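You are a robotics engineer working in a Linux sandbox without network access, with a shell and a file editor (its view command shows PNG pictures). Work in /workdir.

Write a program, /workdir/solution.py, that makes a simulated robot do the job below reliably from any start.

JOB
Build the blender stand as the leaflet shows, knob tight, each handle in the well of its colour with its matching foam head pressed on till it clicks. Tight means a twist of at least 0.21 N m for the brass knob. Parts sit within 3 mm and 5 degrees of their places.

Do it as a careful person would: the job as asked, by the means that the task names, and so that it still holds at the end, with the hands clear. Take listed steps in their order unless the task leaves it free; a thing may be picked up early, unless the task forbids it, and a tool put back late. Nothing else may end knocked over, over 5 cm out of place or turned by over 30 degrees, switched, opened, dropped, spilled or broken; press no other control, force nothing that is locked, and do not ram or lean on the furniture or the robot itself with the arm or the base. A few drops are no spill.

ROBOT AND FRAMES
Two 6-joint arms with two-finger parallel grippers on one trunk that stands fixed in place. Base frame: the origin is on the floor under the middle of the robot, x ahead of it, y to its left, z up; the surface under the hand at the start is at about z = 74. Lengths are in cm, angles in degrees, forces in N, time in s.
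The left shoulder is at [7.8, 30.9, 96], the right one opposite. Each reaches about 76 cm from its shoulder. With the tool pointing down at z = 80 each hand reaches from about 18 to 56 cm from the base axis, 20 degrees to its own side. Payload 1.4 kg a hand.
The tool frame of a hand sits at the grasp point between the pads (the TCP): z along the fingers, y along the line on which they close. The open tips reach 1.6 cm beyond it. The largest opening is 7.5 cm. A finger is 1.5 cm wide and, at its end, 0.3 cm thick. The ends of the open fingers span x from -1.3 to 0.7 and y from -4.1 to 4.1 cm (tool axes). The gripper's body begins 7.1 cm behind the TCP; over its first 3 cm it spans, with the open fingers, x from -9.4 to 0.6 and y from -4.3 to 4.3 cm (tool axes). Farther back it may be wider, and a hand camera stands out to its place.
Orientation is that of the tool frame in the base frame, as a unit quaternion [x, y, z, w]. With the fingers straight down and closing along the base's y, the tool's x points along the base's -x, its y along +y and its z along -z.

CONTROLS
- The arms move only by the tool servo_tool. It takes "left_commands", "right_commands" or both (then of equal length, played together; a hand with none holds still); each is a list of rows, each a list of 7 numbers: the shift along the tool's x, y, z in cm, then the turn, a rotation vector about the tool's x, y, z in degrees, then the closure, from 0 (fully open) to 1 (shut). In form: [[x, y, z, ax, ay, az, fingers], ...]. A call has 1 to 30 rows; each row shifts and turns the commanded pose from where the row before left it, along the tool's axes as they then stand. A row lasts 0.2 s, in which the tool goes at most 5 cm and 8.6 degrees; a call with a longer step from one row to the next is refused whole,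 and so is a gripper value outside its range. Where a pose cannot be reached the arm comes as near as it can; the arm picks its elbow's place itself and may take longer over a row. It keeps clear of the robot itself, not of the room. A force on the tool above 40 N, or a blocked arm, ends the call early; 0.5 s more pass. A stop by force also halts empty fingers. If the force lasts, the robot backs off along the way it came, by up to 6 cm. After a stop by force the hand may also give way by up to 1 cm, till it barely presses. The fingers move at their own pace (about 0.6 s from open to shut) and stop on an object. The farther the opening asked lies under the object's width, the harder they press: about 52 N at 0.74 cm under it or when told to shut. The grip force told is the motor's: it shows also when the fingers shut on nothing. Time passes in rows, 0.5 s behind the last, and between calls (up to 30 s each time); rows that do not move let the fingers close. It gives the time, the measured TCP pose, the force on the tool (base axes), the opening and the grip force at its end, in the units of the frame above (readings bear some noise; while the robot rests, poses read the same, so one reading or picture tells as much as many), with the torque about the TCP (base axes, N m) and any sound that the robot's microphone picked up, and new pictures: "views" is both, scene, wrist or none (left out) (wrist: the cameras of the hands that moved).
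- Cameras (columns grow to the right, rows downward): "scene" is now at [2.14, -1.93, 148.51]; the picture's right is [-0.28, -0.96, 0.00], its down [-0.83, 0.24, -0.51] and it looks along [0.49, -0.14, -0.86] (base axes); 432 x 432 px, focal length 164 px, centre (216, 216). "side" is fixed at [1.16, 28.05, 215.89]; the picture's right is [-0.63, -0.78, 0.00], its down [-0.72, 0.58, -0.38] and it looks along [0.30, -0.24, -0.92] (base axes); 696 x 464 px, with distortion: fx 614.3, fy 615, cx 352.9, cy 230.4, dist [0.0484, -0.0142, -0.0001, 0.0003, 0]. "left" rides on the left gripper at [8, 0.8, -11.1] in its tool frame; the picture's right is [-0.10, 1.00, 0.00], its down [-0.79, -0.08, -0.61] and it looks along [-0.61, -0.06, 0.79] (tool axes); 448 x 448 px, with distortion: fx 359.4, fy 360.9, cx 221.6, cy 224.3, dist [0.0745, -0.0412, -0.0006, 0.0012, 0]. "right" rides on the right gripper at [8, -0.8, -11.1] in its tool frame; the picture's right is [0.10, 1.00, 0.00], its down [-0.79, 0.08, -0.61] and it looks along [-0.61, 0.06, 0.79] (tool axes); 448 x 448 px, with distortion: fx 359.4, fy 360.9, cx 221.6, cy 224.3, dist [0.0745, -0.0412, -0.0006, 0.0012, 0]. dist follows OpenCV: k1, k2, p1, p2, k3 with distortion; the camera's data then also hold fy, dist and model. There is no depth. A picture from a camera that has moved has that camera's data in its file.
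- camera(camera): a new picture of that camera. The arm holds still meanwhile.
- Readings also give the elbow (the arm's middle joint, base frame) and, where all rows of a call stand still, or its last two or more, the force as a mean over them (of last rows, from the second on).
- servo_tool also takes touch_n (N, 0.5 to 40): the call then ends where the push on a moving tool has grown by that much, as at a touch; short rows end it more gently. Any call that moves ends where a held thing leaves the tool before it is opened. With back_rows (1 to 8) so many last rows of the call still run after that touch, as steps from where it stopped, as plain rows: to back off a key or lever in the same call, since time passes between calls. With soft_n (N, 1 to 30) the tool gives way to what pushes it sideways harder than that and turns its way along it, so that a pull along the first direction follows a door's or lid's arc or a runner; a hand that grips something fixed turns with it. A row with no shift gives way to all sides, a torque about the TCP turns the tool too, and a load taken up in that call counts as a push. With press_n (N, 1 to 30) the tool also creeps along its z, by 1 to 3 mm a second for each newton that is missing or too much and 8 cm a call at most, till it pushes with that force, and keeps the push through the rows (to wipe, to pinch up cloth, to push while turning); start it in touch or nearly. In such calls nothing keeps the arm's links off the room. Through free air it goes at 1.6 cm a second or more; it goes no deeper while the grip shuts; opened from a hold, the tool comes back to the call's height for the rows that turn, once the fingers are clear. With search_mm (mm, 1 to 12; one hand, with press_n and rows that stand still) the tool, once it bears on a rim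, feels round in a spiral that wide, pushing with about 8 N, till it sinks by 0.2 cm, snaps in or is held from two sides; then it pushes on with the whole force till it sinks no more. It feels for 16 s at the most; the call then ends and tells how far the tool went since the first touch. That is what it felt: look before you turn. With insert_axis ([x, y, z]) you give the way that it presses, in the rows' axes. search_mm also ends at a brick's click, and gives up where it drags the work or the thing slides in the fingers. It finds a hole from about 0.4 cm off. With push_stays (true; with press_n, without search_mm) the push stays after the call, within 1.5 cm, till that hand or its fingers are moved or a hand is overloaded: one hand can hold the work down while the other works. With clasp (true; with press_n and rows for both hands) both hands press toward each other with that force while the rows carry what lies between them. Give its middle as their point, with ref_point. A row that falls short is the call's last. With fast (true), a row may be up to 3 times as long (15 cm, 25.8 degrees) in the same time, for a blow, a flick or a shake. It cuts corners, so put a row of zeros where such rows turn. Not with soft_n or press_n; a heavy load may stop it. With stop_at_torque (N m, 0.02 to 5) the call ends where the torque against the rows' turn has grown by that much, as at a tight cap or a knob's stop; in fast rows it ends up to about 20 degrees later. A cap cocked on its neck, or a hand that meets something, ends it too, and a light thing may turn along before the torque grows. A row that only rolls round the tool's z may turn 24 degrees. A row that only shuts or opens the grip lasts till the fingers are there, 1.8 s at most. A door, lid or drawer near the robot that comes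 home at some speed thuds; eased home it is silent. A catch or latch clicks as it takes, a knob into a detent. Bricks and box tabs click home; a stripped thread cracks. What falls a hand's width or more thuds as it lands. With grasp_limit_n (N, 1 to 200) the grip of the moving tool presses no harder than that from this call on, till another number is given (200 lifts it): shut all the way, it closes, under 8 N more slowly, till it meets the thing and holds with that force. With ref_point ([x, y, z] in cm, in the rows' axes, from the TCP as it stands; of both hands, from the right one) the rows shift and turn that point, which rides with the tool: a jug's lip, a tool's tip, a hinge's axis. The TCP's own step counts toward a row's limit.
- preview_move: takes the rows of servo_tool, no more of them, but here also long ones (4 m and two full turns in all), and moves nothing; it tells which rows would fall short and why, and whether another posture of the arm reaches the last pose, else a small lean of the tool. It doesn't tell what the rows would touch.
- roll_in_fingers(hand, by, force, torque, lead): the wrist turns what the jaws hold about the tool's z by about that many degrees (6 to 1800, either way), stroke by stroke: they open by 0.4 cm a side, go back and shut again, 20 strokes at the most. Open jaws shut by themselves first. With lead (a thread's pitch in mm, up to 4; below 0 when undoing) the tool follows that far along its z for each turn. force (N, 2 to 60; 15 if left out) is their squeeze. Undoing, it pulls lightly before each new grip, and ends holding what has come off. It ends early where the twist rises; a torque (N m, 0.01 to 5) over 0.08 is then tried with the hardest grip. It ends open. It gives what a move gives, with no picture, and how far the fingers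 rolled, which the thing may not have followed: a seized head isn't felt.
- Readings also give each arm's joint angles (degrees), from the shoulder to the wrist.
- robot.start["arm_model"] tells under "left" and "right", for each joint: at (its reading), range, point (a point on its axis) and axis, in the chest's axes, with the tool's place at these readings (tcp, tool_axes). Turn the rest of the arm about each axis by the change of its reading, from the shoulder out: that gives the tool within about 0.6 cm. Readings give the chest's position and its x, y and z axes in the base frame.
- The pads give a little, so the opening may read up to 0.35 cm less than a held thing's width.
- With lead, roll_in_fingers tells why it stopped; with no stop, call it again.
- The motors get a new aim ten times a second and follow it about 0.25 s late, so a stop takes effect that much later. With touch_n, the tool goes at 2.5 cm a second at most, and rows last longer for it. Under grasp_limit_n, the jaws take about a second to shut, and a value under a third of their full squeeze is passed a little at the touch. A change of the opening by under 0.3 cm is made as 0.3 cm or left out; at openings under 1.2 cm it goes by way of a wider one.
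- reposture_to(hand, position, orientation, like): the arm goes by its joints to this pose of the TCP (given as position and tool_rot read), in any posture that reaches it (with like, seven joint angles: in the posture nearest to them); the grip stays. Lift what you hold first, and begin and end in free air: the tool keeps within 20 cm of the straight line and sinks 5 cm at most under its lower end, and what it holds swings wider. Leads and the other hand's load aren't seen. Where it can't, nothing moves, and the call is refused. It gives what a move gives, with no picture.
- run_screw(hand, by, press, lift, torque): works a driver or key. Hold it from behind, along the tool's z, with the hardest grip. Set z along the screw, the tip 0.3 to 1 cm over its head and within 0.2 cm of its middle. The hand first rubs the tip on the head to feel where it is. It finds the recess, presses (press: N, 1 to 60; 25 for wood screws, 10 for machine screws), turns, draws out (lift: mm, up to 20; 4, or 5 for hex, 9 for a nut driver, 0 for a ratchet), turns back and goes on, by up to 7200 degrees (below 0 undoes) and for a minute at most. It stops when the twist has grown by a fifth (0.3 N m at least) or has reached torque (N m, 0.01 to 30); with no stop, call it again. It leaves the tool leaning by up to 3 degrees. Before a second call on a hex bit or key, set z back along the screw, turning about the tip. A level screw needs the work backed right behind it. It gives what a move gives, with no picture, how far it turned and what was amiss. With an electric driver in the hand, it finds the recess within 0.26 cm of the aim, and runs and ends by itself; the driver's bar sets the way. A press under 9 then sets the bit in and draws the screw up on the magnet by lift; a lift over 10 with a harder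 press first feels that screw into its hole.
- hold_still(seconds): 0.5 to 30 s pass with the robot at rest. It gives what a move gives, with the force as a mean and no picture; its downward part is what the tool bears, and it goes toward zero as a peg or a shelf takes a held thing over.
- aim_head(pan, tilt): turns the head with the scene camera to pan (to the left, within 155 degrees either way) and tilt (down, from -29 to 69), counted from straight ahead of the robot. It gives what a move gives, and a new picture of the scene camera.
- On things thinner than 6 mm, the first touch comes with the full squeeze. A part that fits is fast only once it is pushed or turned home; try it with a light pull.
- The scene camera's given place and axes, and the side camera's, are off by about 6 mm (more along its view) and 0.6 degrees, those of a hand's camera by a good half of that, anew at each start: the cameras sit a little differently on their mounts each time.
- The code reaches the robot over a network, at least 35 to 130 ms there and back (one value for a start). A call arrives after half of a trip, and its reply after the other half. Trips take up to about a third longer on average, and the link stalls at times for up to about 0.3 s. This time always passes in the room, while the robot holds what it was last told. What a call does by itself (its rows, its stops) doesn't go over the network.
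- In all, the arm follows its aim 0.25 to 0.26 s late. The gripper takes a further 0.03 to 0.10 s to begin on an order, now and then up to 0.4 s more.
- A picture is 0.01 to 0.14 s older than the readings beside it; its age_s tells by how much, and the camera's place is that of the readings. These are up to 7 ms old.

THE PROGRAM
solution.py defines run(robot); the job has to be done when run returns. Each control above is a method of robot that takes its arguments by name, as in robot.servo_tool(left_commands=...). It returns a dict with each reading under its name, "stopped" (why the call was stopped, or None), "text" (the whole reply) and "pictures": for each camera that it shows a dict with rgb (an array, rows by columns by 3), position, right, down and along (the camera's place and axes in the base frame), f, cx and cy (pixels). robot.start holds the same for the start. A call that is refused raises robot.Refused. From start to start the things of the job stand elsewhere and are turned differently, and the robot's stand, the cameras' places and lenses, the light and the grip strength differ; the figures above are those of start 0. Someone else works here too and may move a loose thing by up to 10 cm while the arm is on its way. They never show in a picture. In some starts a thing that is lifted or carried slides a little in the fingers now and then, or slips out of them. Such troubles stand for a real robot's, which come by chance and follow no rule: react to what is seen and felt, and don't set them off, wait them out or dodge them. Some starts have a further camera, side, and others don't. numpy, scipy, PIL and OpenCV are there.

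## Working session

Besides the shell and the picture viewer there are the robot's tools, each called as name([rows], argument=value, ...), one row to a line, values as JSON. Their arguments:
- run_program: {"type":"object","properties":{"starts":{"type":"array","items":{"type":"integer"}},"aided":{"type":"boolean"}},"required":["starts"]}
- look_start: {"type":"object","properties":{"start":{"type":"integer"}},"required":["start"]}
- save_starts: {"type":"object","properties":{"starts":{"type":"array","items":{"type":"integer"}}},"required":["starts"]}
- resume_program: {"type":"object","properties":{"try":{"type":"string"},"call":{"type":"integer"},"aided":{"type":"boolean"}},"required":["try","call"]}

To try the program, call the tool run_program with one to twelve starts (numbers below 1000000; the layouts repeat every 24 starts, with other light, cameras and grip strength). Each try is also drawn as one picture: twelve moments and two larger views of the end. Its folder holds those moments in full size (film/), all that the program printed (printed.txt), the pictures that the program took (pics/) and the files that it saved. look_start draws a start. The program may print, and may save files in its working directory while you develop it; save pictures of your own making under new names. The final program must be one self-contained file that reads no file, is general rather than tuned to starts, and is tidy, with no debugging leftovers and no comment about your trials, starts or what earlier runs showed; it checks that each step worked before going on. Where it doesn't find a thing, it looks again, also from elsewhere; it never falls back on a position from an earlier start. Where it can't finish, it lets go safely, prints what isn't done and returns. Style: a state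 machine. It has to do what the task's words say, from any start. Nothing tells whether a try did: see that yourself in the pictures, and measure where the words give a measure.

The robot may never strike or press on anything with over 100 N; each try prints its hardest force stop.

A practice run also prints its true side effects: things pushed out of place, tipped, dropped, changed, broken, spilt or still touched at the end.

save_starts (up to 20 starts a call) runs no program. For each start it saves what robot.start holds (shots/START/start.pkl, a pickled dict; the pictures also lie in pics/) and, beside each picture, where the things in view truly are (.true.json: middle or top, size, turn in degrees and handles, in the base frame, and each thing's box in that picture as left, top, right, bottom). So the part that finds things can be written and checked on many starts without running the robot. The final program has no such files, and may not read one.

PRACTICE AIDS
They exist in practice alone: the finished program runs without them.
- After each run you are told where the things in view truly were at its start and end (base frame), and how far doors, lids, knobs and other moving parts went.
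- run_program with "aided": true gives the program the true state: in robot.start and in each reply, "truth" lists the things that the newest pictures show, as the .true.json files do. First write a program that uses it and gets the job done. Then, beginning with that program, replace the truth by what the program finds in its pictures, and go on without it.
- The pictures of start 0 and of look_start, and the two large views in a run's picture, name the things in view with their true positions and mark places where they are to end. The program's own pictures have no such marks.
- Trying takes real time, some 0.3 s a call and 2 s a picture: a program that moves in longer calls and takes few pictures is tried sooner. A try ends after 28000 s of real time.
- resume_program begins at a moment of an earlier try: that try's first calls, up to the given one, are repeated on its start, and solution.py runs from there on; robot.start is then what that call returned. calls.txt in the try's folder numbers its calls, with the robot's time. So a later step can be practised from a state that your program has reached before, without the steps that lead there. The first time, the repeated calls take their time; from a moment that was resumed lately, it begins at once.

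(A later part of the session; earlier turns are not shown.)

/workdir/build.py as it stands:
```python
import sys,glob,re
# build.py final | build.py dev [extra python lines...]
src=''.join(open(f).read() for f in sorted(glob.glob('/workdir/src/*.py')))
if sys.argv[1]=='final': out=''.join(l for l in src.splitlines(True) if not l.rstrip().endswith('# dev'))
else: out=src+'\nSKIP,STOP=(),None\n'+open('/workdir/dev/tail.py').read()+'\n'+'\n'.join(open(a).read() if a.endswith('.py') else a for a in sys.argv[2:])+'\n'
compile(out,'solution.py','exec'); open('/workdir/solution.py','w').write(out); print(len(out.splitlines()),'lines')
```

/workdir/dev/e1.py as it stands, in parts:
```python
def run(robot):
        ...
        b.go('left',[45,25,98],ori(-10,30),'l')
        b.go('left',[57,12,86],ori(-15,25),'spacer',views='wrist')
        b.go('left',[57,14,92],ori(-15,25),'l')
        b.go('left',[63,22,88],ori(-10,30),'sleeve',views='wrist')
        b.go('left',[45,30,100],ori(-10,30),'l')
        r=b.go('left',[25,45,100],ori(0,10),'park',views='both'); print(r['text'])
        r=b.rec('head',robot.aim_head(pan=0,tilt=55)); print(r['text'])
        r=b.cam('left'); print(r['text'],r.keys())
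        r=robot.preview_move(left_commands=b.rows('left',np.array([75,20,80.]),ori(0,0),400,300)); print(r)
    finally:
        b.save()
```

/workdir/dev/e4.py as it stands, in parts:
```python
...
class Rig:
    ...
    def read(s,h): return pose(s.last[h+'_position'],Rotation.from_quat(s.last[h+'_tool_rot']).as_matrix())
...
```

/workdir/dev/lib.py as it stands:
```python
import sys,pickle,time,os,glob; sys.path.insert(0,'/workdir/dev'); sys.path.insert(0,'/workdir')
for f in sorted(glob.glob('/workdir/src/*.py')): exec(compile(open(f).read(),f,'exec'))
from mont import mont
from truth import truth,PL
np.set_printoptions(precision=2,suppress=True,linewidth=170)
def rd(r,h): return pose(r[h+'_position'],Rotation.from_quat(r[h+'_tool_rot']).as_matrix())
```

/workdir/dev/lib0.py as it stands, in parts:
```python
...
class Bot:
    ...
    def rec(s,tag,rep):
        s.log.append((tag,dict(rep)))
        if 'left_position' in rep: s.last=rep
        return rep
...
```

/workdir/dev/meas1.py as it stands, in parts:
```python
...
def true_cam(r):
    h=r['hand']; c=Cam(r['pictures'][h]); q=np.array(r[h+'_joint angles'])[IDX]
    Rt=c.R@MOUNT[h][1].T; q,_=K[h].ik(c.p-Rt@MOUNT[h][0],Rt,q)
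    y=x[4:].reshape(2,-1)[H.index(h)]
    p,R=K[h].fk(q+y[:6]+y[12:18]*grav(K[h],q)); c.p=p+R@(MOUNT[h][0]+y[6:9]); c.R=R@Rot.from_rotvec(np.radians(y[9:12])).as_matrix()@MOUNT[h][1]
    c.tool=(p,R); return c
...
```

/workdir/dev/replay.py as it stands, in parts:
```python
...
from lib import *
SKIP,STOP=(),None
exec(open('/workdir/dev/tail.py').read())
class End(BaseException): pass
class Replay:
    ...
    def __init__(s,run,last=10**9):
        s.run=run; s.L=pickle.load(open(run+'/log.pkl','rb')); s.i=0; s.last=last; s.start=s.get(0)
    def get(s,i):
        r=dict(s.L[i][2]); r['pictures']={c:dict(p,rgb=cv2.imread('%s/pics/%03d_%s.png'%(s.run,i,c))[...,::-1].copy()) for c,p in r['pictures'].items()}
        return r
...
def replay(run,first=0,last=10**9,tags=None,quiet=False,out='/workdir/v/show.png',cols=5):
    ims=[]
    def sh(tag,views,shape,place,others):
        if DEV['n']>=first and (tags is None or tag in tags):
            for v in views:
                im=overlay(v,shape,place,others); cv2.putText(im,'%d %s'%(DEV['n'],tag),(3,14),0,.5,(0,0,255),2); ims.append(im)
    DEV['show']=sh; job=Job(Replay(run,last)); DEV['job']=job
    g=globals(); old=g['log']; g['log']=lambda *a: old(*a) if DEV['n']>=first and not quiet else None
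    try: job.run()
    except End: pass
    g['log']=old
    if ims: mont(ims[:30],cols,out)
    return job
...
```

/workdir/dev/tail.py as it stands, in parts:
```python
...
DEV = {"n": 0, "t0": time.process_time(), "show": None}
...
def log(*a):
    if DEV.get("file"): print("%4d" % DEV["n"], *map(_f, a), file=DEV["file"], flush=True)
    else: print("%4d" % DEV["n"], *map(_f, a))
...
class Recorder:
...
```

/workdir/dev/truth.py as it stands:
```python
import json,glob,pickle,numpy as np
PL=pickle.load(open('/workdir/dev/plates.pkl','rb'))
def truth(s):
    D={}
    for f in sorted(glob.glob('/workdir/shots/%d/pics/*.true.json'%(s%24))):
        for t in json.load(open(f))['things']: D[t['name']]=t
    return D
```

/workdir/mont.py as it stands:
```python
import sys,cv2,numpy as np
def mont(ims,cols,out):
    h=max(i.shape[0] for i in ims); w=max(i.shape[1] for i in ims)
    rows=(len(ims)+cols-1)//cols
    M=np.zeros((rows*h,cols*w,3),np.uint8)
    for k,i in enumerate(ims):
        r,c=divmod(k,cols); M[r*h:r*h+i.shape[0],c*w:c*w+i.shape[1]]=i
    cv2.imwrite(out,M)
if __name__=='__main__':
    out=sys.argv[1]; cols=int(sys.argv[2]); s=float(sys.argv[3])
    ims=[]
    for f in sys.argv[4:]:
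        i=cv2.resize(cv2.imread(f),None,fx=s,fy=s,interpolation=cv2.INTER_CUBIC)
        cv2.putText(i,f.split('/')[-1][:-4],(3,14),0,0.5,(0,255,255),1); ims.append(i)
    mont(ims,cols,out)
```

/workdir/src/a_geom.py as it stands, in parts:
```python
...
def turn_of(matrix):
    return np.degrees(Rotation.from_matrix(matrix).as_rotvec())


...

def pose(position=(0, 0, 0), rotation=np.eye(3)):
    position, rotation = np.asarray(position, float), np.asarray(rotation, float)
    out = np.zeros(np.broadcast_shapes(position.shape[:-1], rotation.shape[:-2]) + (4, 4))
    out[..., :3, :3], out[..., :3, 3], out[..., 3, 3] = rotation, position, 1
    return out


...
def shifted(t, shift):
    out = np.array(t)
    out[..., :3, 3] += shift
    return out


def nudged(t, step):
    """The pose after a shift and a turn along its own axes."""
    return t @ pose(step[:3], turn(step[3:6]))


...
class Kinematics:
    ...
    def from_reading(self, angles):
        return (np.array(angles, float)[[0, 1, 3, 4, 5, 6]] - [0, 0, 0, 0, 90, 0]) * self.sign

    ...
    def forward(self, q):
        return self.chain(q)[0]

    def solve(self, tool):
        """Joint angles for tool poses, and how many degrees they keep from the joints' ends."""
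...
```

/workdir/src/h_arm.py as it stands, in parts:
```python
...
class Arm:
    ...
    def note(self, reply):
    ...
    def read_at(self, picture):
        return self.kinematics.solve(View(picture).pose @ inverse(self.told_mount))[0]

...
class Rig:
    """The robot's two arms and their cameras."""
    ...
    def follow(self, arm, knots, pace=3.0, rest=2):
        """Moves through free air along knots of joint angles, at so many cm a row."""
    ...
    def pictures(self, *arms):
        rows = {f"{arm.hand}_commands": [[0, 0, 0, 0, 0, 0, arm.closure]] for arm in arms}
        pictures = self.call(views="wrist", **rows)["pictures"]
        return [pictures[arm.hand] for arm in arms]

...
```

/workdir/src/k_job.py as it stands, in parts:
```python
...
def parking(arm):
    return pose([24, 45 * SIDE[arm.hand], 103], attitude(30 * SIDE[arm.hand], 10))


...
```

```bash
cd /workdir && cut -c1-190 runs/010_start3/log.txt; cd dev; python replay.py 010_start3
```

```text
   0 -- survey 
  53 plate [51.34 -7.17 76.61] -0.34 17 [[-0.22 0.47 0.34 -1.20 -0.54 -1.84] [-0.46 -0.03 0.36 -0.59 -0.00 2.35]]
  53 -- take_stock 
  53 found disc 0.97 [54.73 -41.27 76.02] 0.00
  53 found teal handle 0.77 [32.29 8.76 79.20] 0.00
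  53 found blue handle 0.87 [49.93 8.89 79.20] 0.00
  53 found purple handle 0.74 [43.32 18.92 79.02] 0.00
  53 found pink handle 0.57 [48.63 13.70 79.05] 0.00
  53 found red handle 0.55 [36.52 45.02 75.71] 75.01
  53 found orange handle 0.65 [31.79 -5.80 79.13] 0.00
  53 found yellow handle 0.85 [41.30 8.58 79.20] 0.00
  53 found green handle 0.78 [63.75 10.23 79.00] 0.00
  53 found spacer 0.92 [53.93 20.26 76.35] 0.00
  53 found knob 0.87 [36.98 2.01 75.68] 0.00
  53 found teal head 0.88 [28.87 -26.38 75.33] 0.00
  53 found blue head 0.92 [35.63 -14.37 75.94] 0.00
  53 found purple head 0.90 [65.26 -5.39 75.65] 0.00
  53 found pink head 0.86 [34.13 -37.78 75.81] 0.00
  53 found red head 0.93 [57.89 -22.88 76.10] 0.00
  53 found orange head 0.93 [40.55 -37.75 75.80] 0.00
  53 found yellow head 0.92 [38.60 -26.60 75.85] 0.00
  53 found green head 0.92 [42.11 -22.31 76.10] 0.00
  53 found sleeve 0.90 [32.15 -0.12 76.84] 0.00
  53 -- choose 
  53 -- locate spacer
  57 inspect spacer [53.63 20.22 74.74] slope 0.05 yaw -27.66 share 0.95 90 like 0.90 [0.95 0.94]
  57 -- approach spacer
  57 pick left cost 1.02 angles [-6.76 39.08 107.12 -1.92 19.24 24.65] tilt 39.95
  60 hover [-0.16 0.09 -0.13] share 1.00 89
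  60 -- grasp spacer
  64 grasp: miss [-0.05 0.01 -0.01 -0.06 -0.13 -0.01] gap 2.64 of 2.80 force [-6.09 0.53 2.33] moved [-0.07 -0.07 0.03 0.12 -0.07 -0.00]
  66 held [0.12 -0.15 -0.07 -0.34 0.50 0.40] share 0.99 74
  66 -- carry spacer
  66 put True [51.34 -7.17 76.61] angles [-43.79 55.96 69.76 18.88 -20.82 -26.10] tilt 40.37
  67 observer 69.30 [-17.64 -22.99 7.76]
  68 -- align spacer
  69    to 12.40 [-0.07 0.06 -0.30 0.16 -0.09 -0.16] F [0.46 -0.50 1.46] T [0.07 0.04 -0.08]
  70    to 12.15 [-0.08 0.16 0.05 0.33 0.25 0.14] F [-3.40 3.81 -0.54] T [-0.08 -0.02 -0.08]
  71   anchor [1.39 -0.89] 0.92 83
  71   anchor [1.25 -1.12] 0.86 68
  71   sight: change [0.09 -0.03 0.03 0.47 -0.74 1.34] share 0.93 92 at [0.08 0.16 12.25 0.89 -0.46 1.64]
  72    to 12.03 [0.04 -0.10 0.08 -0.27 -0.03 0.21] F [5.98 -6.11 -0.07] T [0.06 0.09 0.06]
  73    to 11.80 [-0.00 -0.11 -0.07 -0.24 0.08 -0.16] F [7.30 -7.92 1.21] T [0.05 0.04 0.07]
  74    to 11.58 [0.11 0.12 0.05 0.22 -0.34 -0.21] F [8.55 -8.45 0.88] T [0.00 0.09 0.01]
  75    to 11.35 [0.10 -0.10 0.05 -0.07 -0.16 0.29] F [-6.85 6.56 -1.49] T [0.01 0.02 -0.09]
  76   anchor [1.53 -0.07] 0.97 99
  76   anchor [1.00 -1.14] 0.87 69
  76   sight: change [-0.02 -0.01 -0.03 -0.19 -0.12 1.34] share 0.91 91 at [0.14 -0.06 11.40 -0.29 -0.35 1.74]
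  76 -- insert spacer
  77    to 11.15 [0.25 -0.18 0.20 -0.72 -0.54 0.12] F [6.55 -7.21 0.26] T [0.03 0.00 0.08]
  78    to 10.90 [-0.09 -0.12 0.02 -0.04 0.10 -0.15] F [-1.65 1.80 1.17] T [-0.03 -0.08 0.04]
  79    to 10.65 [0.19 0.02 0.17 -0.52 -0.16 0.06] F [7.84 -8.09 0.57] T [0.04 0.01 0.09]
  80    to 10.40 [-0.06 0.13 -0.17 0.33 -0.05 0.11] F [1.47 -0.87 2.17] T [0.00 0.11 0.02]
  81    to 10.15 [-0.01 0.05 -0.07 0.15 0.23 0.04] F [-7.73 7.44 -0.98] T [0.08 0.00 0.01]
  82   anchor [-1.70 0.32] 0.96 131
  82   anchor [0.76 -0.23] 0.85 58
  82   sight: change [0.09 0.11 -0.03 0.17 -0.25 0.41] share 0.95 96 at [0.14 0.17 10.09 0.34 -0.05 0.49]
  83    to 9.81 [0.13 -0.37 0.25 -0.64 -0.55 -0.13] F [5.78 -4.77 -0.10] T [-0.01 0.01 0.01]
  84    to 9.52 [0.22 -0.19 0.19 -0.41 -0.44 -0.04] F [-0.15 -0.53 4.82] T [0.03 0.11 0.07]
  85    to 9.24 [0.25 -0.20 0.38 -0.35 -0.59 -0.27] F [-3.50 2.83 5.94] T [-0.04 -0.03 0.03]
  86    to 8.95 [0.31 -0.22 0.63 -0.26 -0.93 0.04] F [0.58 -1.16 10.54] T [0.15 0.18 -0.03]
  87   anchor [0.33 -3.40] 0.97 126
  87   anchor [0.51 -0.21] 0.85 55
  87   sight: change [-0.10 -0.07 0.15 0.30 1.57 0.38] share 0.90 89 at [0.27 -0.25 9.76 0.05 0.57 0.56]
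  87 -- release spacer
  90 -- choose spacer
  90 -- locate disc
  95 inspect disc [54.82 -41.39 74.73] slope 6.02 yaw 3.27 share 0.98 187 like 0.94 [0.97 0.96]
  95 -- approach disc
  95 pick right cost 0.21 angles [-14.60 54.39 71.55 37.35 1.92 22.67] tilt 16.82
  98 hover [-0.03 -0.16 0.04] share 1.00 164
  98 -- grasp disc
 106 grasp: miss [0.10 0.14 -0.04 0.40 0.36 -0.17] gap 3.03 of 3.20 force [1.68 -0.12 -0.41] moved [-0.13 0.13 -0.03 -0.09 -0.21 -0.11]
 108 held [0.10 -0.09 0.23 -0.30 -0.30 -0.16] share 0.86 150
 108 -- carry disc
 108 put True [51.34 -7.17 80.01] angles [25.70 50.24 67.27 44.18 -8.58 -22.75] tilt 20.16
 109    TEXT stopped in row 8 (right hand): the held thing left the tool; the commanded pose is now the measured one [heard: thud stopped in row 8 (right hand): the held thing left the tool;
 109 TROUBLE the right arm was stopped (stopped in row 8 (right hand): the held thing left the tool; the commanded pose is now the measured one)
 109 -- recover disc
 109 cpu 16.05 sim 192.30Traceback (most recent call last):
  File "/workdir/dev/replay.py", line 44, in <module>
    a=sys.argv; replay('/workdir/runs/'+a[1],int(a[2]) if len(a)>2 else 0,int(a[3]) if len(a)>3 else 10**9,a[4].split(',') if len(a)>4 else None,quiet=True)
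                ~~~~~~^^^^^^^^^^^^^^^^^^^^^^^^^^^^^^^^^^^^^^^^^^^^^^^^^^^^^^^^^^^^^^^^^^^^^^^^^^^^^^^^^^^^^^^^^^^^^^^^^^^^^^^^^^^^^^^^^^^^^^^^^^^^^^^^^^^^^^
  File "/workdir/dev/replay.py", line 38, in replay
    try: job.run()
         ~~~~~~~^^
  File "/workdir/src/k_job.py", line 16, in run
    log("--", state.__name__, self.part.name if self.part else "")  # dev
    ^^^
NameError: name 'log' is not defined
```

View /workdir/v/show.png

```text
The path /workdir/v/show.png does not exist. Please provide a valid path.
```

```bash
cd /workdir/dev && python - <<'E'
s=open('lib.py').read()
if 'tail.py' not in s:
    s+="SKIP,STOP=(),None\nexec(compile(open('/workdir/dev/tail.py').read(),'tail.py','exec'))\n"; open('lib.py','w').write(s)
s=open('replay.py').read()
s=s.replace("SKIP,STOP=(),None\nexec(open('/workdir/dev/tail.py').read())\n","import lib\n").replace("g=globals();","g=vars(lib);")
open('replay.py','w').write(s)
E
cat > t4.py <<'E'
from replay import *
old=Rig.play
def play(s,arm,aims,rest=2,**k):
    a0,r0=arm.aim,arm.read; old(s,arm,aims,rest,**k)
    if int(sys.argv[2])<=DEV['n']: print(DEV['n'],len(aims),'daim',(arm.aim-a0),'dread',arm.read-r0,'lag',arm.aim-arm.read)
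Rig.play=play
replay('/workdir/runs/'+sys.argv[1],0,int(sys.argv[3]),quiet=True)
E
python t4.py 010_start3 60 87
```

```text
[ WARN:0@0.293] global loadsave.cpp:275 findDecoder imread_('/workdir/runs/010_start3/pics/003_scene.png'): can't open/read file: check file path/integrity
Traceback (most recent call last):
  File "/workdir/dev/t4.py", line 7, in <module>
    replay('/workdir/runs/'+sys.argv[1],0,int(sys.argv[3]),quiet=True)
    ~~~~~~^^^^^^^^^^^^^^^^^^^^^^^^^^^^^^^^^^^^^^^^^^^^^^^^^^^^^^^^^^^^
  File "/workdir/dev/replay.py", line 37, in replay
    try: job.run()
         ~~~~~~~^^
  File "/workdir/src/k_job.py", line 18, in run
    state = state()
  File "/workdir/src/k_job.py", line 88, in survey
    scene = View(self.robot.aim_head(pan=0, tilt=55)["pictures"]["scene"])
                 ~~~~~~~~~~~~~~~~~~~^^^^^^^^^^^^^^^^
  File "/workdir/dev/replay.py", line 18, in call
    DEV['n']=s.i; return s.get(s.i)
                         ~~~~~^^^^^
  File "/workdir/dev/replay.py", line 10, in get
    r=dict(s.L[i][2]); r['pictures']={c:dict(p,rgb=cv2.imread('%s/pics/%03d_%s.png'%(s.run,i,c))[...,::-1].copy()) for c,p in r['pictures'].items()}
                                                   ~~~~~~~~~~~~~~~~~~~~~~~~~~~~~~~~~~~~~~~~~~~~~^^^^^^^^^^
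TypeError: 'NoneType' object is not subscriptable
```

```bash
cd /workdir/dev && python replay.py 010_start3
```

```text
[ WARN:0@0.247] global loadsave.cpp:275 findDecoder imread_('/workdir/runs/010_start3/pics/003_scene.png'): can't open/read file: check file path/integrity
Traceback (most recent call last):
  File "/workdir/dev/replay.py", line 43, in <module>
    a=sys.argv; replay('/workdir/runs/'+a[1],int(a[2]) if len(a)>2 else 0,int(a[3]) if len(a)>3 else 10**9,a[4].split(',') if len(a)>4 else None,quiet=True)
                ~~~~~~^^^^^^^^^^^^^^^^^^^^^^^^^^^^^^^^^^^^^^^^^^^^^^^^^^^^^^^^^^^^^^^^^^^^^^^^^^^^^^^^^^^^^^^^^^^^^^^^^^^^^^^^^^^^^^^^^^^^^^^^^^^^^^^^^^^^^^
  File "/workdir/dev/replay.py", line 37, in replay
    try: job.run()
         ~~~~~~~^^
  File "/workdir/src/k_job.py", line 18, in run
    state = state()
  File "/workdir/src/k_job.py", line 88, in survey
    scene = View(self.robot.aim_head(pan=0, tilt=55)["pictures"]["scene"])
                 ~~~~~~~~~~~~~~~~~~~^^^^^^^^^^^^^^^^
  File "/workdir/dev/replay.py", line 18, in call
    DEV['n']=s.i; return s.get(s.i)
                         ~~~~~^^^^^
  File "/workdir/dev/replay.py", line 10, in get
    r=dict(s.L[i][2]); r['pictures']={c:dict(p,rgb=cv2.imread('%s/pics/%03d_%s.png'%(s.run,i,c))[...,::-1].copy()) for c,p in r['pictures'].items()}
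                                                   ~~~~~~~~~~~~~~~~~~~~~~~~~~~~~~~~~~~~~~~~~~~~~^^^^^^^^^^
TypeError: 'NoneType' object is not subscriptable
```

View /workdir/v/show.png

```text
The path /workdir/v/show.png does not exist. Please provide a valid path.
```

```bash
cd /workdir && ls runs/010_start3 runs/010_start3/pics | tr '\n' ' ' | cut -c1-1500; du -sh runs/010_start3
```

```text
runs/010_start3: calls.txt film film.png log.pkl log.txt pics printed.txt solution.py  runs/010_start3/pics: 000_left.json 000_left.png 000_right.json 000_right.png 000_scene.json 000_scene.png 000_side.json 000_side.png 004_scene.json 004_scene.png 006_left.json 006_left.png 009_left.json 009_left.png 011_left.json 011_left.png 014_left.json 014_left.png 016_left.json 016_left.png 019_left.json 019_left.png 021_left.json 021_left.png 024_left.json 024_left.png 026_left.json 026_left.png 028_left.json 028_left.png 031_left.json 031_left.png 033_left.json 033_left.png 038_right.json 038_right.png 040_right.json 040_right.png 043_right.json 043_right.png 045_right.json 045_right.png 048_right.json 048_right.png 050_right.json 050_right.png 053_right.json 053_right.png 055_right.json 055_right.png 058_right.json 058_right.png 060_right.json 060_right.png 063_right.json 063_right.png 065_right.json 065_right.png 070_left.json 070_left.png 072_left.json 072_left.png 076_left.json 076_left.png 084_left.json 084_left.png 090_left.json 090_left.png 090_right.json 090_right.png 096_left.json 096_left.png 096_right.json 096_right.png 103_left.json 103_left.png 103_right.json 103_right.png 109_left.json 109_left.png 109_right.json 109_right.png 112_left.json 112_left.png 112_right.json 112_right.png 116_right.json 116_right.png 119_right.json 119_right.png 122_right.json 122_right.png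 133_right.json 133_right.png 
16M	runs/010_start3
```

```bash
cd /workdir/dev && python - <<'E'
s=open('replay.py').read()
s=s.replace("s.i=0; s.last=last;","s.num=dict(zip([i for i,l in enumerate(s.L) if l[2]['pictures']],sorted({int(os.path.basename(f).split('_')[0]) for f in glob.glob(run+'/pics/*.png')}))); s.i=0; s.last=last;").replace("%(s.run,i,c)","%(s.run,s.num[i],c)")
open('replay.py','w').write(s)
E
sed -n '1,8p;$p' ../runs/010_start3/calls.txt; python t4.py 010_start3 60 87;  python replay.py 010_start3
```

```text
1 3.5 s servo_tool
2 6.3 s servo_tool
3 7.4 s aim_head
4 11.1 s servo_tool
5 11.9 s servo_tool
6 13.9 s servo_tool
7 14.7 s servo_tool
8 16.6 s servo_tool
109 192.3 s servo_tool
61 3 daim [-0.1   4.86  2.64 -7.42 -1.15  0.04] dread [-0.26  4.74  3.08 -7.73 -0.55  0.19] lag [-0.03  0.12  0.16 -0.51 -0.38  0.38]
62 2 daim [ 0.    0.83  0.25 -1.08  0.    0.  ] dread [-0.02  0.72  0.07 -0.94 -0.13 -0.12] lag [-0.    0.23  0.34 -0.65 -0.25  0.51]
63 2 daim [ 0.16  0.83  0.37 -1.04  1.1   0.  ] dread [ 0.08  0.84  0.45 -0.86  0.3   0.02] lag [ 0.07  0.22  0.27 -0.83  0.55  0.48]
64 1 daim [0. 0. 0. 0. 0. 0.] dread [-0.08  0.02 -0.06  0.    0.09 -0.08] lag [ 0.16  0.2   0.33 -0.83  0.46  0.56]
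65 4 daim [-0.08 -7.38 -2.6  10.7   0.   -0.01] dread [ 0.05 -6.72 -2.27  9.42  0.1   0.18] lag [ 0.02 -0.46 -0.01  0.46  0.36  0.37]
67 18 daim [-37.17  17.82 -53.3   36.3  -41.11 -51.89] dread [-36.99  16.53 -51.9   35.72 -40.01 -50.54] lag [-0.11  0.86 -1.26  1.04 -0.6  -0.8 ]
68 15 daim [ 43.76   2.79  29.76 -67.54 -37.96 -26.73] dread [ 43.79   2.52  30.02 -67.1  -36.62 -25.83] lag [ 0.17  0.09 -0.22 -0.27 -0.72 -0.58]
69 2 daim [-0.04 -0.04  1.33 -2.69  0.    0.  ] dread [-0.07  0.14  1.26 -1.99  0.    0.05] lag [-0.07  0.6  -1.08  0.23 -0.46 -0.75]
70 2 daim [ 0.18  0.18 -0.17  1.41  0.   -0.12] dread [ 0.08  0.41 -1.14  1.19 -0.04 -0.26] lag [ 0.03  0.38 -0.12  0.45 -0.43 -0.62]
72 2 daim [ 0.45 -1.21  1.25 -2.53  2.83  2.16] dread [ 0.37 -0.69  1.64 -1.74  1.96  0.87] lag [ 0.06 -0.41  0.06 -0.76  0.54  0.76]
73 1 daim [ 0.   -0.07  0.72 -0.59  0.    0.18] dread [ 0.03 -0.06  0.92 -0.86  0.28  0.3 ] lag [ 0.03 -0.42 -0.14 -0.48  0.26  0.64]
74 1 daim [ 0.   -0.03  0.46 -0.37 -1.28  0.  ] dread [ 0.05 -0.29  0.88 -0.73 -0.45  0.48] lag [-0.01 -0.16 -0.56 -0.12 -0.57  0.16]
75 2 daim [-0.2   0.9   0.    0.    0.   -1.39] dread [-0.13  0.58 -0.58  0.18 -0.1  -0.75] lag [-0.09  0.16  0.03 -0.3  -0.47 -0.48]
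77 2 daim [ 0.4  -1.02  1.04 -1.74  2.04  2.6 ] dread [ 0.27 -0.6   1.44 -1.76  1.25  1.51] lag [-0.01 -0.21 -0.44 -0.21  0.36  0.64]
78 3 daim [-0.16  0.83  0.36  1.41  0.    0.  ] dread [-0.19  0.31  0.    0.59  0.    0.11] lag [ 0.01  0.31 -0.08  0.62  0.36  0.53]
79 2 daim [ 0.24 -0.71  0.63 -2.06  0.    0.  ] dread [ 0.36 -0.28  0.95 -1.19  0.22  0.02] lag [-0.1  -0.12 -0.39 -0.25  0.14  0.52]
80 3 daim [-0.33  0.94  0.26  0.   -1.32  0.  ] dread [-0.31  0.17  0.82 -0.34 -0.66  0.04] lag [-0.12  0.65 -0.95  0.09 -0.53  0.48]
81 1 daim [ 0.19  0.1   0.18 -0.48  1.29  0.  ] dread [ 0.1   0.41 -0.48  0.16  0.36 -0.05] lag [-0.04  0.34 -0.28 -0.55  0.4   0.53]
83 2 daim [-0.17 -0.79  0.78 -1.67  0.46  0.  ] dread [-0.22 -0.37  1.16 -1.86  0.54  0.1 ] lag [-0.01 -0.18 -0.4  -0.53  0.35  0.41]
84 3 daim [0.22 0.75 0.64 0.   0.   0.  ] dread [ 0.17  0.24  0.29 -0.32 -0.03  0.13] lag [ 0.04  0.33 -0.05 -0.21  0.37  0.29]
85 1 daim [0.   0.19 0.31 0.   0.   0.  ] dread [-0.01 -0.06  0.38 -0.47  0.01  0.27] lag [ 0.05  0.59 -0.12  0.26  0.37  0.02]
86 1 daim [ 0.    0.05  0.75 -1.    0.   -1.02] dread [-0.12  0.03  0.15 -0.31 -0.49 -0.18] lag [ 0.17  0.6   0.48 -0.43  0.86 -0.83]
Trouble: the right arm was stopped (stopped in row 8 (right hand): the held thing left the tool; the commanded pose is now the measured one).
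```

View /workdir/v/show.png

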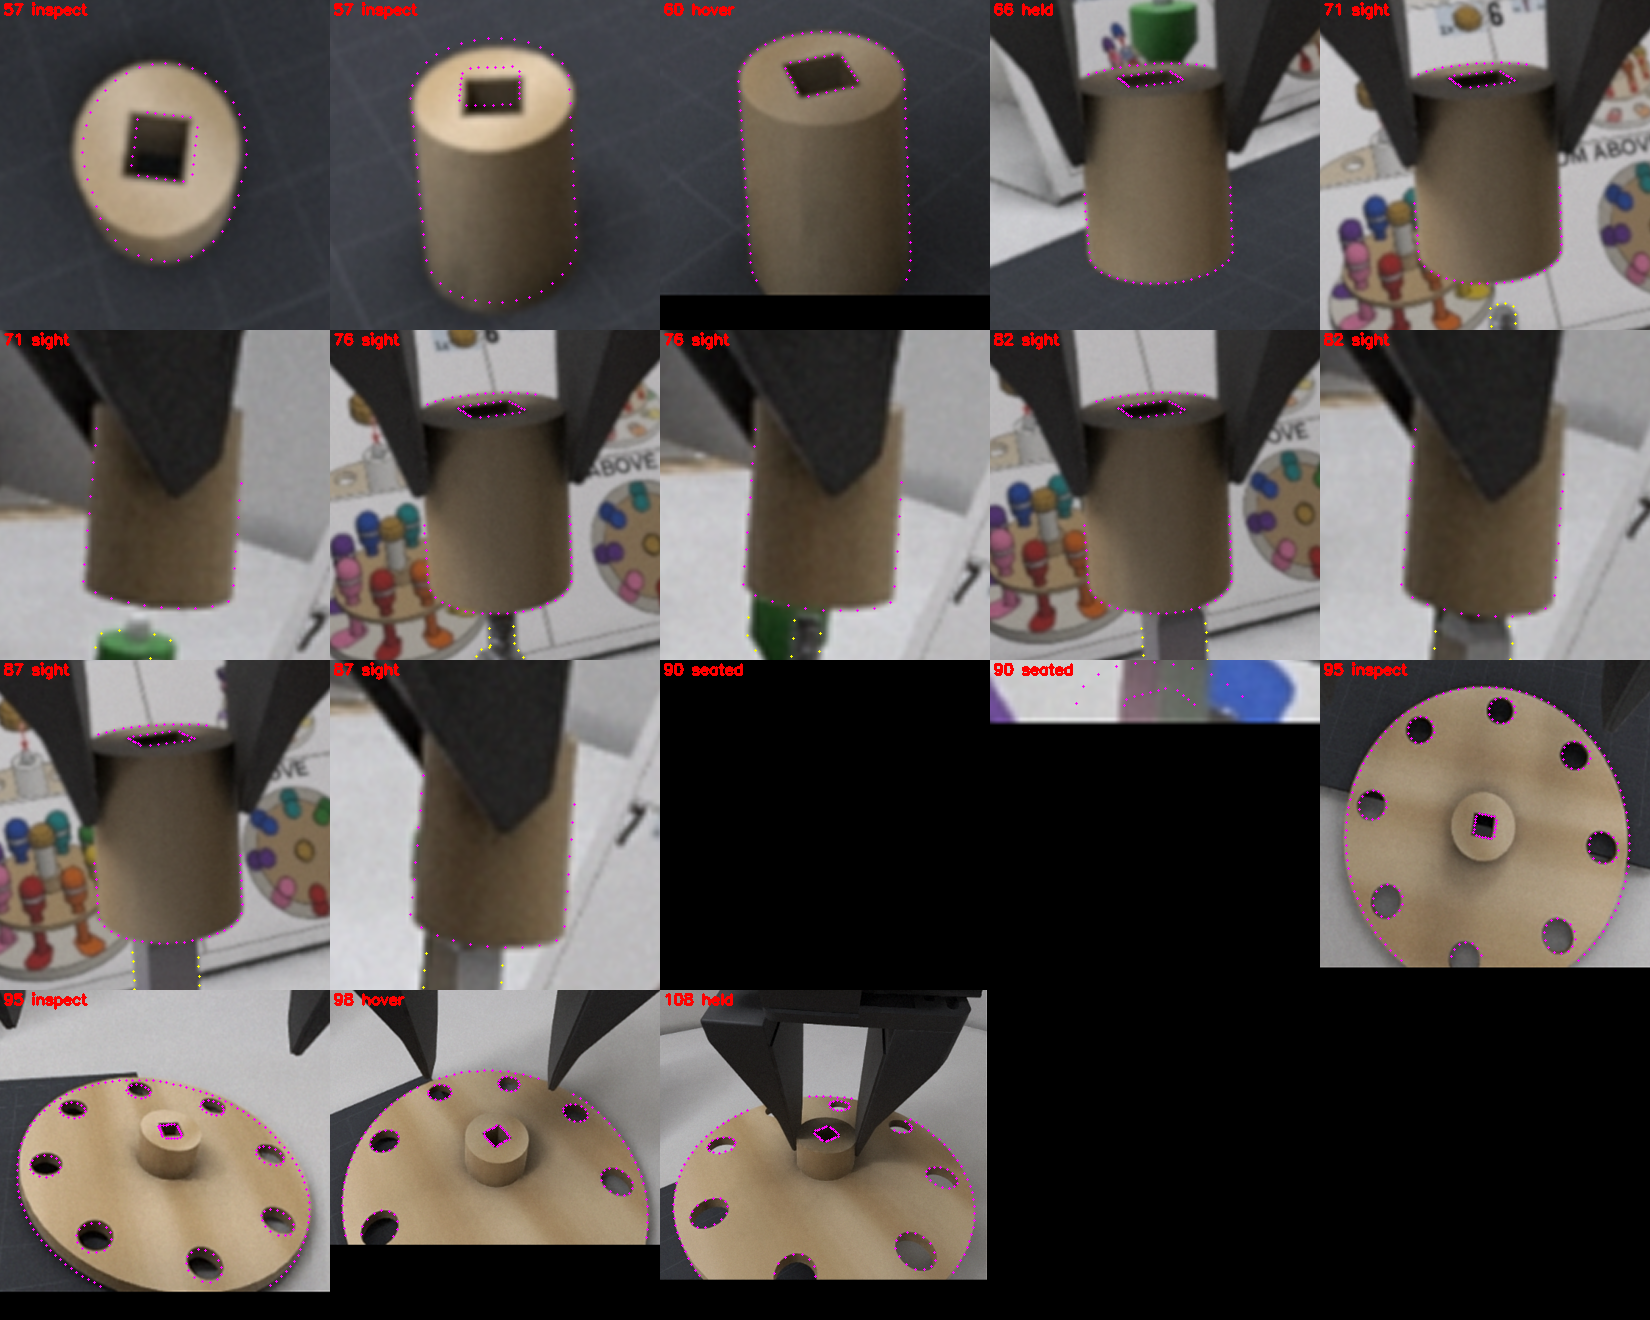

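```bash
cd /workdir && cat > dev/x1.py <<'E'
def run(robot):
    rec = Recorder(robot); DEV["file"] = open("log.txt", "w")
    rig=Rig(rec); arm=rig.arms[0]
    rig.follow(rig.arms[1],[rig.arms[1].kinematics.solve(parking(rig.arms[1]))[0]])
    def p(tag): log(tag,'lag',arm.aim-arm.read,'t',rec.log[-1][2]['t'],'F',arm.force)
    q=np.array([-43.8,38,65,42,-20,-26.])
    for trial in range(2):
        rig.follow(arm,[q+[20,-10,25,-15,20,20]],rest=0); rig.follow(arm,[q],rest=0); p('arrive')
        for i in range(4): arm.note(rec.hold_still(seconds=.5)); p('hold')
        for i in range(4): rig.play(arm,[arm.aim],0); p('zero1')
        for i in range(3): rig.play(arm,[arm.aim],3); p('zero4')
        for i in range(2): rig.pictures(arm); p('pic')
        T=arm.kinematics.forward(arm.aim)
        for rest in (0,2,5):
            for i in range(4):
                T=shifted(T,-.3*Z); rig.play(arm,[arm.kinematics.solve(T)[0]],rest); p('down r%d'%rest)
        arm.note(rec.hold_still(seconds=1)); p('hold')
        q=np.array([-30,20,80,55,10,20.])
E
python build.py dev dev/x1.py
```

```text
1768 lines
```

run_program(starts=[3])

```text
start 3: the program ran to its end; ended at 71 s after 57 calls; force stops 0; side effects: none; picture: runs/011_start3/film.png
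truly, at the start (base frame, cm): thick spacer middle [53.4, 20.2, 76.5], turned 153.0 degrees; holed disc middle [54.8, -41.1, 76.0], turned -176.0 degrees; slim sleeve middle [31.8, 0.0, 76.8], turned -103.0 degrees; red blender handle middle [36.3, 26.7, 79.0], turned 131.0 degrees; orange blender handle middle [31.4, -5.7, 79.0], turned 161.0 degrees; yellow blender handle middle [40.8, 8.7, 79.0], turned 110.0 degrees; green blender handle middle [63.3, 10.3, 79.0], turned -4.0 degrees; teal blender handle middle [31.9, 8.7, 79.0], turned -177.0 degrees; blue blender handle middle [49.3, 8.9, 79.0], turned 39.0 degrees; purple blender handle middle [42.8, 18.9, 79.0], turned 87.0 degrees; pink blender handle middle [48.1, 13.8, 79.0], turned 16.0 degrees; brass knob middle [36.6, 2.1, 75.8], turned 75.0 degrees; red foam head middle [57.7, -22.6, 75.9], turned 8.0 degrees; orange foam head middle [40.5, -37.5, 75.9], turned -90.0 degrees; yellow foam head middle [38.5, -26.4, 75.9], turned 173.0 degrees; green foam head middle [42.0, -22.2, 75.9], turned 1.0 degrees
truly, at the end (base frame, cm): thick spacer middle [53.4, 20.2, 76.5], turned 153.0 degrees; holed disc middle [54.8, -41.1, 76.0], turned -176.0 degrees; slim sleeve middle [31.8, 0.0, 76.8], turned -103.0 degrees; red blender handle middle [36.3, 26.7, 79.0], turned 131.0 degrees; orange blender handle middle [31.4, -5.7, 79.0], turned 161.0 degrees; yellow blender handle middle [40.8, 8.7, 79.0], turned 110.0 degrees; green blender handle middle [63.3, 10.3, 79.0], turned -4.0 degrees; teal blender handle middle [31.9, 8.7, 79.0], turned -177.0 degrees; blue blender handle middle [49.3, 8.9, 79.0], turned 39.0 degrees; purple blender handle middle [42.8, 18.9, 79.0], turned 87.0 degrees; pink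 blender handle middle [48.1, 13.8, 79.0], turned 16.0 degrees; brass knob middle [36.6, 2.1, 75.8], turned 75.0 degrees; red foam head middle [57.7, -22.6, 75.9], turned 8.0 degrees; orange foam head middle [40.5, -37.5, 75.9], turned -90.0 degrees; yellow foam head middle [38.5, -26.4, 75.9], turned 173.0 degrees; green foam head middle [42.0, -22.2, 75.9], turned 1.0 degrees
```

```bash
cd /workdir && cat runs/011_start3/log.txt | cut -c1-110
```

```text
   3 arrive lag [-0.02 0.33 -0.20 1.16 -1.33 -1.04] t 7.00 F [-7.40 7.10 -1.60]
   4 hold lag [-0.02 0.20 0.06 0.45 -0.67 -0.53] t 8.10 F [-7.29 7.70 -2.33]
   5 hold lag [0.02 0.30 -0.16 0.69 -0.54 -0.44] t 9.40 F [-6.57 7.19 -2.32]
   6 hold lag [0.01 0.28 -0.13 0.68 -0.54 -0.45] t 10.50 F [-6.02 6.83 -2.27]
   7 hold lag [0.01 0.28 -0.13 0.68 -0.54 -0.45] t 11.50 F [-5.91 6.10 -1.89]
   8 zero1 lag [0.01 0.28 -0.13 0.68 -0.54 -0.45] t 12.30 F [-5.22 5.96 -1.59]
   9 zero1 lag [0.03 0.15 0.12 0.46 -0.45 -0.43] t 13.10 F [-5.23 5.70 -1.55]
  10 zero1 lag [0.03 0.15 0.12 0.46 -0.45 -0.43] t 13.90 F [-5.01 5.16 -1.45]
  11 zero1 lag [0.04 0.13 0.15 0.44 -0.45 -0.42] t 14.70 F [-4.53 5.33 -1.05]
  12 zero4 lag [0.04 0.13 0.15 0.44 -0.45 -0.42] t 16.10 F [-4.40 4.89 -1.23]
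  13 zero4 lag [0.03 0.11 0.18 0.43 -0.45 -0.43] t 17.50 F [-3.85 4.49 -1.15]
  14 zero4 lag [0.03 0.11 0.16 0.46 -0.45 -0.43] t 18.80 F [-3.79 4.22 -0.88]
  15 pic lag [0.03 0.11 0.16 0.46 -0.45 -0.43] t 19.60 F [-3.49 3.57 -0.79]
  16 pic lag [0.03 0.11 0.16 0.46 -0.45 -0.43] t 20.40 F [-3.70 3.76 -0.96]
  17 down r0 lag [0.04 0.10 0.37 -0.19 -0.49 -0.43] t 21.20 F [0.70 -0.40 2.10]
  18 down r0 lag [0.00 0.07 0.70 -0.91 -0.55 -0.48] t 22.00 F [-2.30 0.70 2.30]
  19 down r0 lag [0.07 0.23 0.10 -0.71 -0.38 -0.42] t 22.80 F [2.90 -3.10 2.30]
  20 down r0 lag [-0.01 0.21 -0.15 -0.52 -0.48 -0.45] t 23.50 F [2.20 -2.80 2.10]
  21 down r2 lag [-0.04 0.21 0.03 -0.44 -0.44 -0.42] t 24.70 F [0.92 -1.41 2.45]
  22 down r2 lag [-0.05 0.29 -0.36 -0.23 -0.50 -0.39] t 25.90 F [1.29 -1.25 1.85]
  23 down r2 lag [-0.05 0.32 -0.01 -0.62 -0.50 -0.39] t 27.10 F [1.16 -1.28 2.52]
  24 down r2 lag [0.04 0.37 -0.01 -0.44 -0.43 -0.37] t 28.20 F [-0.06 0.11 3.02]
  25 down r5 lag [-0.05 0.37 0.04 -0.45 -0.48 -0.45] t 30.00 F [-0.65 0.29 2.85]
  26 down r5 lag [-0.08 0.53 -0.48 -0.18 -0.56 -0.44] t 31.80 F [-0.92 0.59 1.66]
  27 down r5 lag [-0.02 0.40 -0.10 -0.35 -0.46 -0.42] t 33.60 F [-0.49 0.25 2.90]
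  28 down r5 lag [0.00 0.52 -0.31 -0.36 -0.51 -0.37] t 35.40 F [-0.77 0.83 2.46]
  29 hold lag [0.00 0.51 -0.35 -0.32 -0.51 -0.37] t 37.00 F [-1.28 1.52 2.07]
  31 arrive lag [-0.02 0.60 -0.84 1.73 -1.45 -1.36] t 40.70 F [-6.60 3.30 -3.30]
  32 hold lag [0.19 0.40 -0.58 0.72 -0.45 -0.52] t 41.80 F [-6.54 3.91 -3.05]
  33 hold lag [0.19 0.40 -0.55 0.70 -0.45 -0.52] t 42.90 F [-6.06 3.46 -2.94]
  34 hold lag [0.19 0.37 -0.51 0.69 -0.45 -0.52] t 44.00 F [-5.96 3.52 -2.84]
  35 hold lag [0.19 0.37 -0.48 0.66 -0.45 -0.52] t 45.10 F [-5.43 2.95 -2.55]
  36 zero1 lag [0.19 0.37 -0.48 0.66 -0.45 -0.52] t 45.90 F [-5.24 2.80 -2.22]
  37 zero1 lag [0.19 0.35 -0.46 0.65 -0.45 -0.52] t 46.60 F [-5.02 2.96 -2.10]
  38 zero1 lag [0.19 0.35 -0.46 0.65 -0.45 -0.52] t 47.40 F [-4.78 2.80 -2.34]
  39 zero1 lag [0.19 0.35 -0.46 0.65 -0.45 -0.52] t 48.20 F [-4.50 2.61 -1.80]
  40 zero4 lag [0.19 0.35 -0.46 0.65 -0.45 -0.52] t 49.60 F [-4.32 2.47 -1.62]
  41 zero4 lag [0.18 0.33 -0.43 0.65 -0.46 -0.53] t 51.00 F [-3.91 2.11 -1.52]
  42 zero4 lag [0.19 0.32 -0.41 0.64 -0.45 -0.52] t 52.40 F [-3.67 2.00 -1.39]
  43 pic lag [0.19 0.32 -0.41 0.64 -0.45 -0.52] t 53.10 F [-3.13 1.93 -1.15]
  44 pic lag [0.19 0.32 -0.41 0.64 -0.45 -0.52] t 53.90 F [-2.76 1.75 -1.02]
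  45 down r0 lag [0.07 0.22 0.01 -0.15 -0.51 -0.51] t 54.70 F [0.40 -1.50 1.90]
  46 down r0 lag [0.07 0.28 0.13 -0.59 -0.40 -0.50] t 55.50 F [-0.10 -0.40 2.10]
  47 down r0 lag [0.04 0.14 0.26 -0.79 -0.55 -0.53] t 56.30 F [-0.50 -0.30 2.10]
  48 down r0 lag [0.11 0.29 0.14 -0.60 -0.39 -0.47] t 57.10 F [0.20 -0.40 2.60]
  49 down r2 lag [0.12 0.20 0.15 -0.52 -0.39 -0.46] t 58.20 F [-0.02 0.08 2.45]
  50 down r2 lag [0.11 0.16 0.16 -0.49 -0.39 -0.47] t 59.40 F [-0.22 0.07 2.64]
  51 down r2 lag [0.05 0.20 -0.19 -0.38 -0.53 -0.41] t 60.60 F [2.08 -1.34 2.14]
  52 down r2 lag [-0.02 0.21 -0.05 -0.55 -0.56 -0.47] t 61.80 F [1.42 -0.76 2.57]
  53 down r5 lag [0.09 0.24 -0.08 -0.42 -0.39 -0.39] t 63.60 F [0.93 -0.60 2.26]
  54 down r5 lag [0.05 0.31 -0.09 -0.38 -0.40 -0.42] t 65.40 F [0.18 -0.24 2.54]
  55 down r5 lag [0.08 0.32 0.09 -0.57 -0.38 -0.39] t 67.20 F [-0.44 0.25 2.42]
  56 down r5 lag [0.07 0.27 -0.09 -0.34 -0.39 -0.40] t 68.90 F [-0.19 -0.19 2.61]
  57 hold lag [0.06 0.28 -0.14 -0.30 -0.39 -0.41] t 70.50 F [-0.26 0.07 2.31]
```

```bash
cd /workdir/dev && cat > t5.py <<'E'
from replay import *
R=Replay('/workdir/runs/010_start3'); rig=Rig(R); D=[];P=[]
for n,k,r in R.L:
    for a in rig.arms:
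        q=a.kinematics.from_reading(r[a.hand+'_joint angles']); T=a.kinematics.forward(q); D.append(np.r_[a.hand=='left',T[:3,3]-r[a.hand+'_position'],turn_of(T[:3,:3]@rd(r,a.hand)[:3,:3].T)])
        if a.hand in r['pictures']: P.append(np.r_[a.hand=='left',a.read_at(dict(r['pictures'][a.hand],rgb=np.zeros((4,4,3))))-q])
D=np.array(D);P=np.array(P)
np.set_printoptions(precision=3)
for h in (0,1): print(D[D[:,0]==h].mean(0),D[D[:,0]==h].std(0)); print('  q',P[P[:,0]==h].mean(0),P[P[:,0]==h].std(0))
p=R.L[0][2]['pictures']['left']; print(repr(p['position'].tolist()),p['right'].tolist())
R=Replay('/workdir/runs/011_start3'); rig=Rig(R); a=rig.arms[0]; T=a.kinematics.forward(a.read)
np.set_printoptions(precision=2)
for i,(n,k,r) in enumerate(R.L):
    for row in k.get('left_commands',[]): T=nudged(T,np.array(row))
    if i in (3,4,7,14) or 16<i<34 or i>43: print(i,a.kinematics.solve(T)[0]-a.kinematics.from_reading(r['left_joint angles']),T[:3,3]-r['left_position'])
E
python t5.py
```

```text
[ 0.    -0.004 -0.003 -0.004 -0.01   0.011 -0.011] [0.    0.023 0.021 0.029 0.055 0.072 0.052]
  q [ 0.     0.015 -0.015  0.057 -0.038  0.038 -0.143] [0.    0.036 0.046 0.067 0.068 0.059 0.072]
[ 1.    -0.008  0.004 -0.005 -0.016  0.019  0.007] [0.    0.024 0.021 0.032 0.063 0.059 0.061]
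  q [ 1.     0.023  0.043 -0.148  0.095 -0.074 -0.046] [0.    0.042 0.103 0.17  0.165 0.05  0.042]
[24.27, 9.75, 108.21] [0.1079, 0.9942, -0.001]Traceback (most recent call last):
  File "/workdir/dev/t5.py", line 11, in <module>
    R=Replay('/workdir/runs/011_start3'); rig=Rig(R); a=rig.arms[0]; T=a.kinematics.forward(a.read)
  File "/workdir/dev/replay.py", line 8, in __init__
    s.run=run; s.L=pickle.load(open(run+'/log.pkl','rb')); s.num=dict(zip([i for i,l in enumerate(s.L) if l[2]['pictures']],sorted({int(os.path.basename(f).split('_')[0]) for f in glob.glob(run+'/pics/*.png')}))); s.i=0; s.last=last; s.start=s.get(0)
                               ~~~~^^^^^^^^^^^^^^^^^^^^^
FileNotFoundError: [Errno 2] No such file or directory: '/workdir/runs/011_start3/log.pkl'
```

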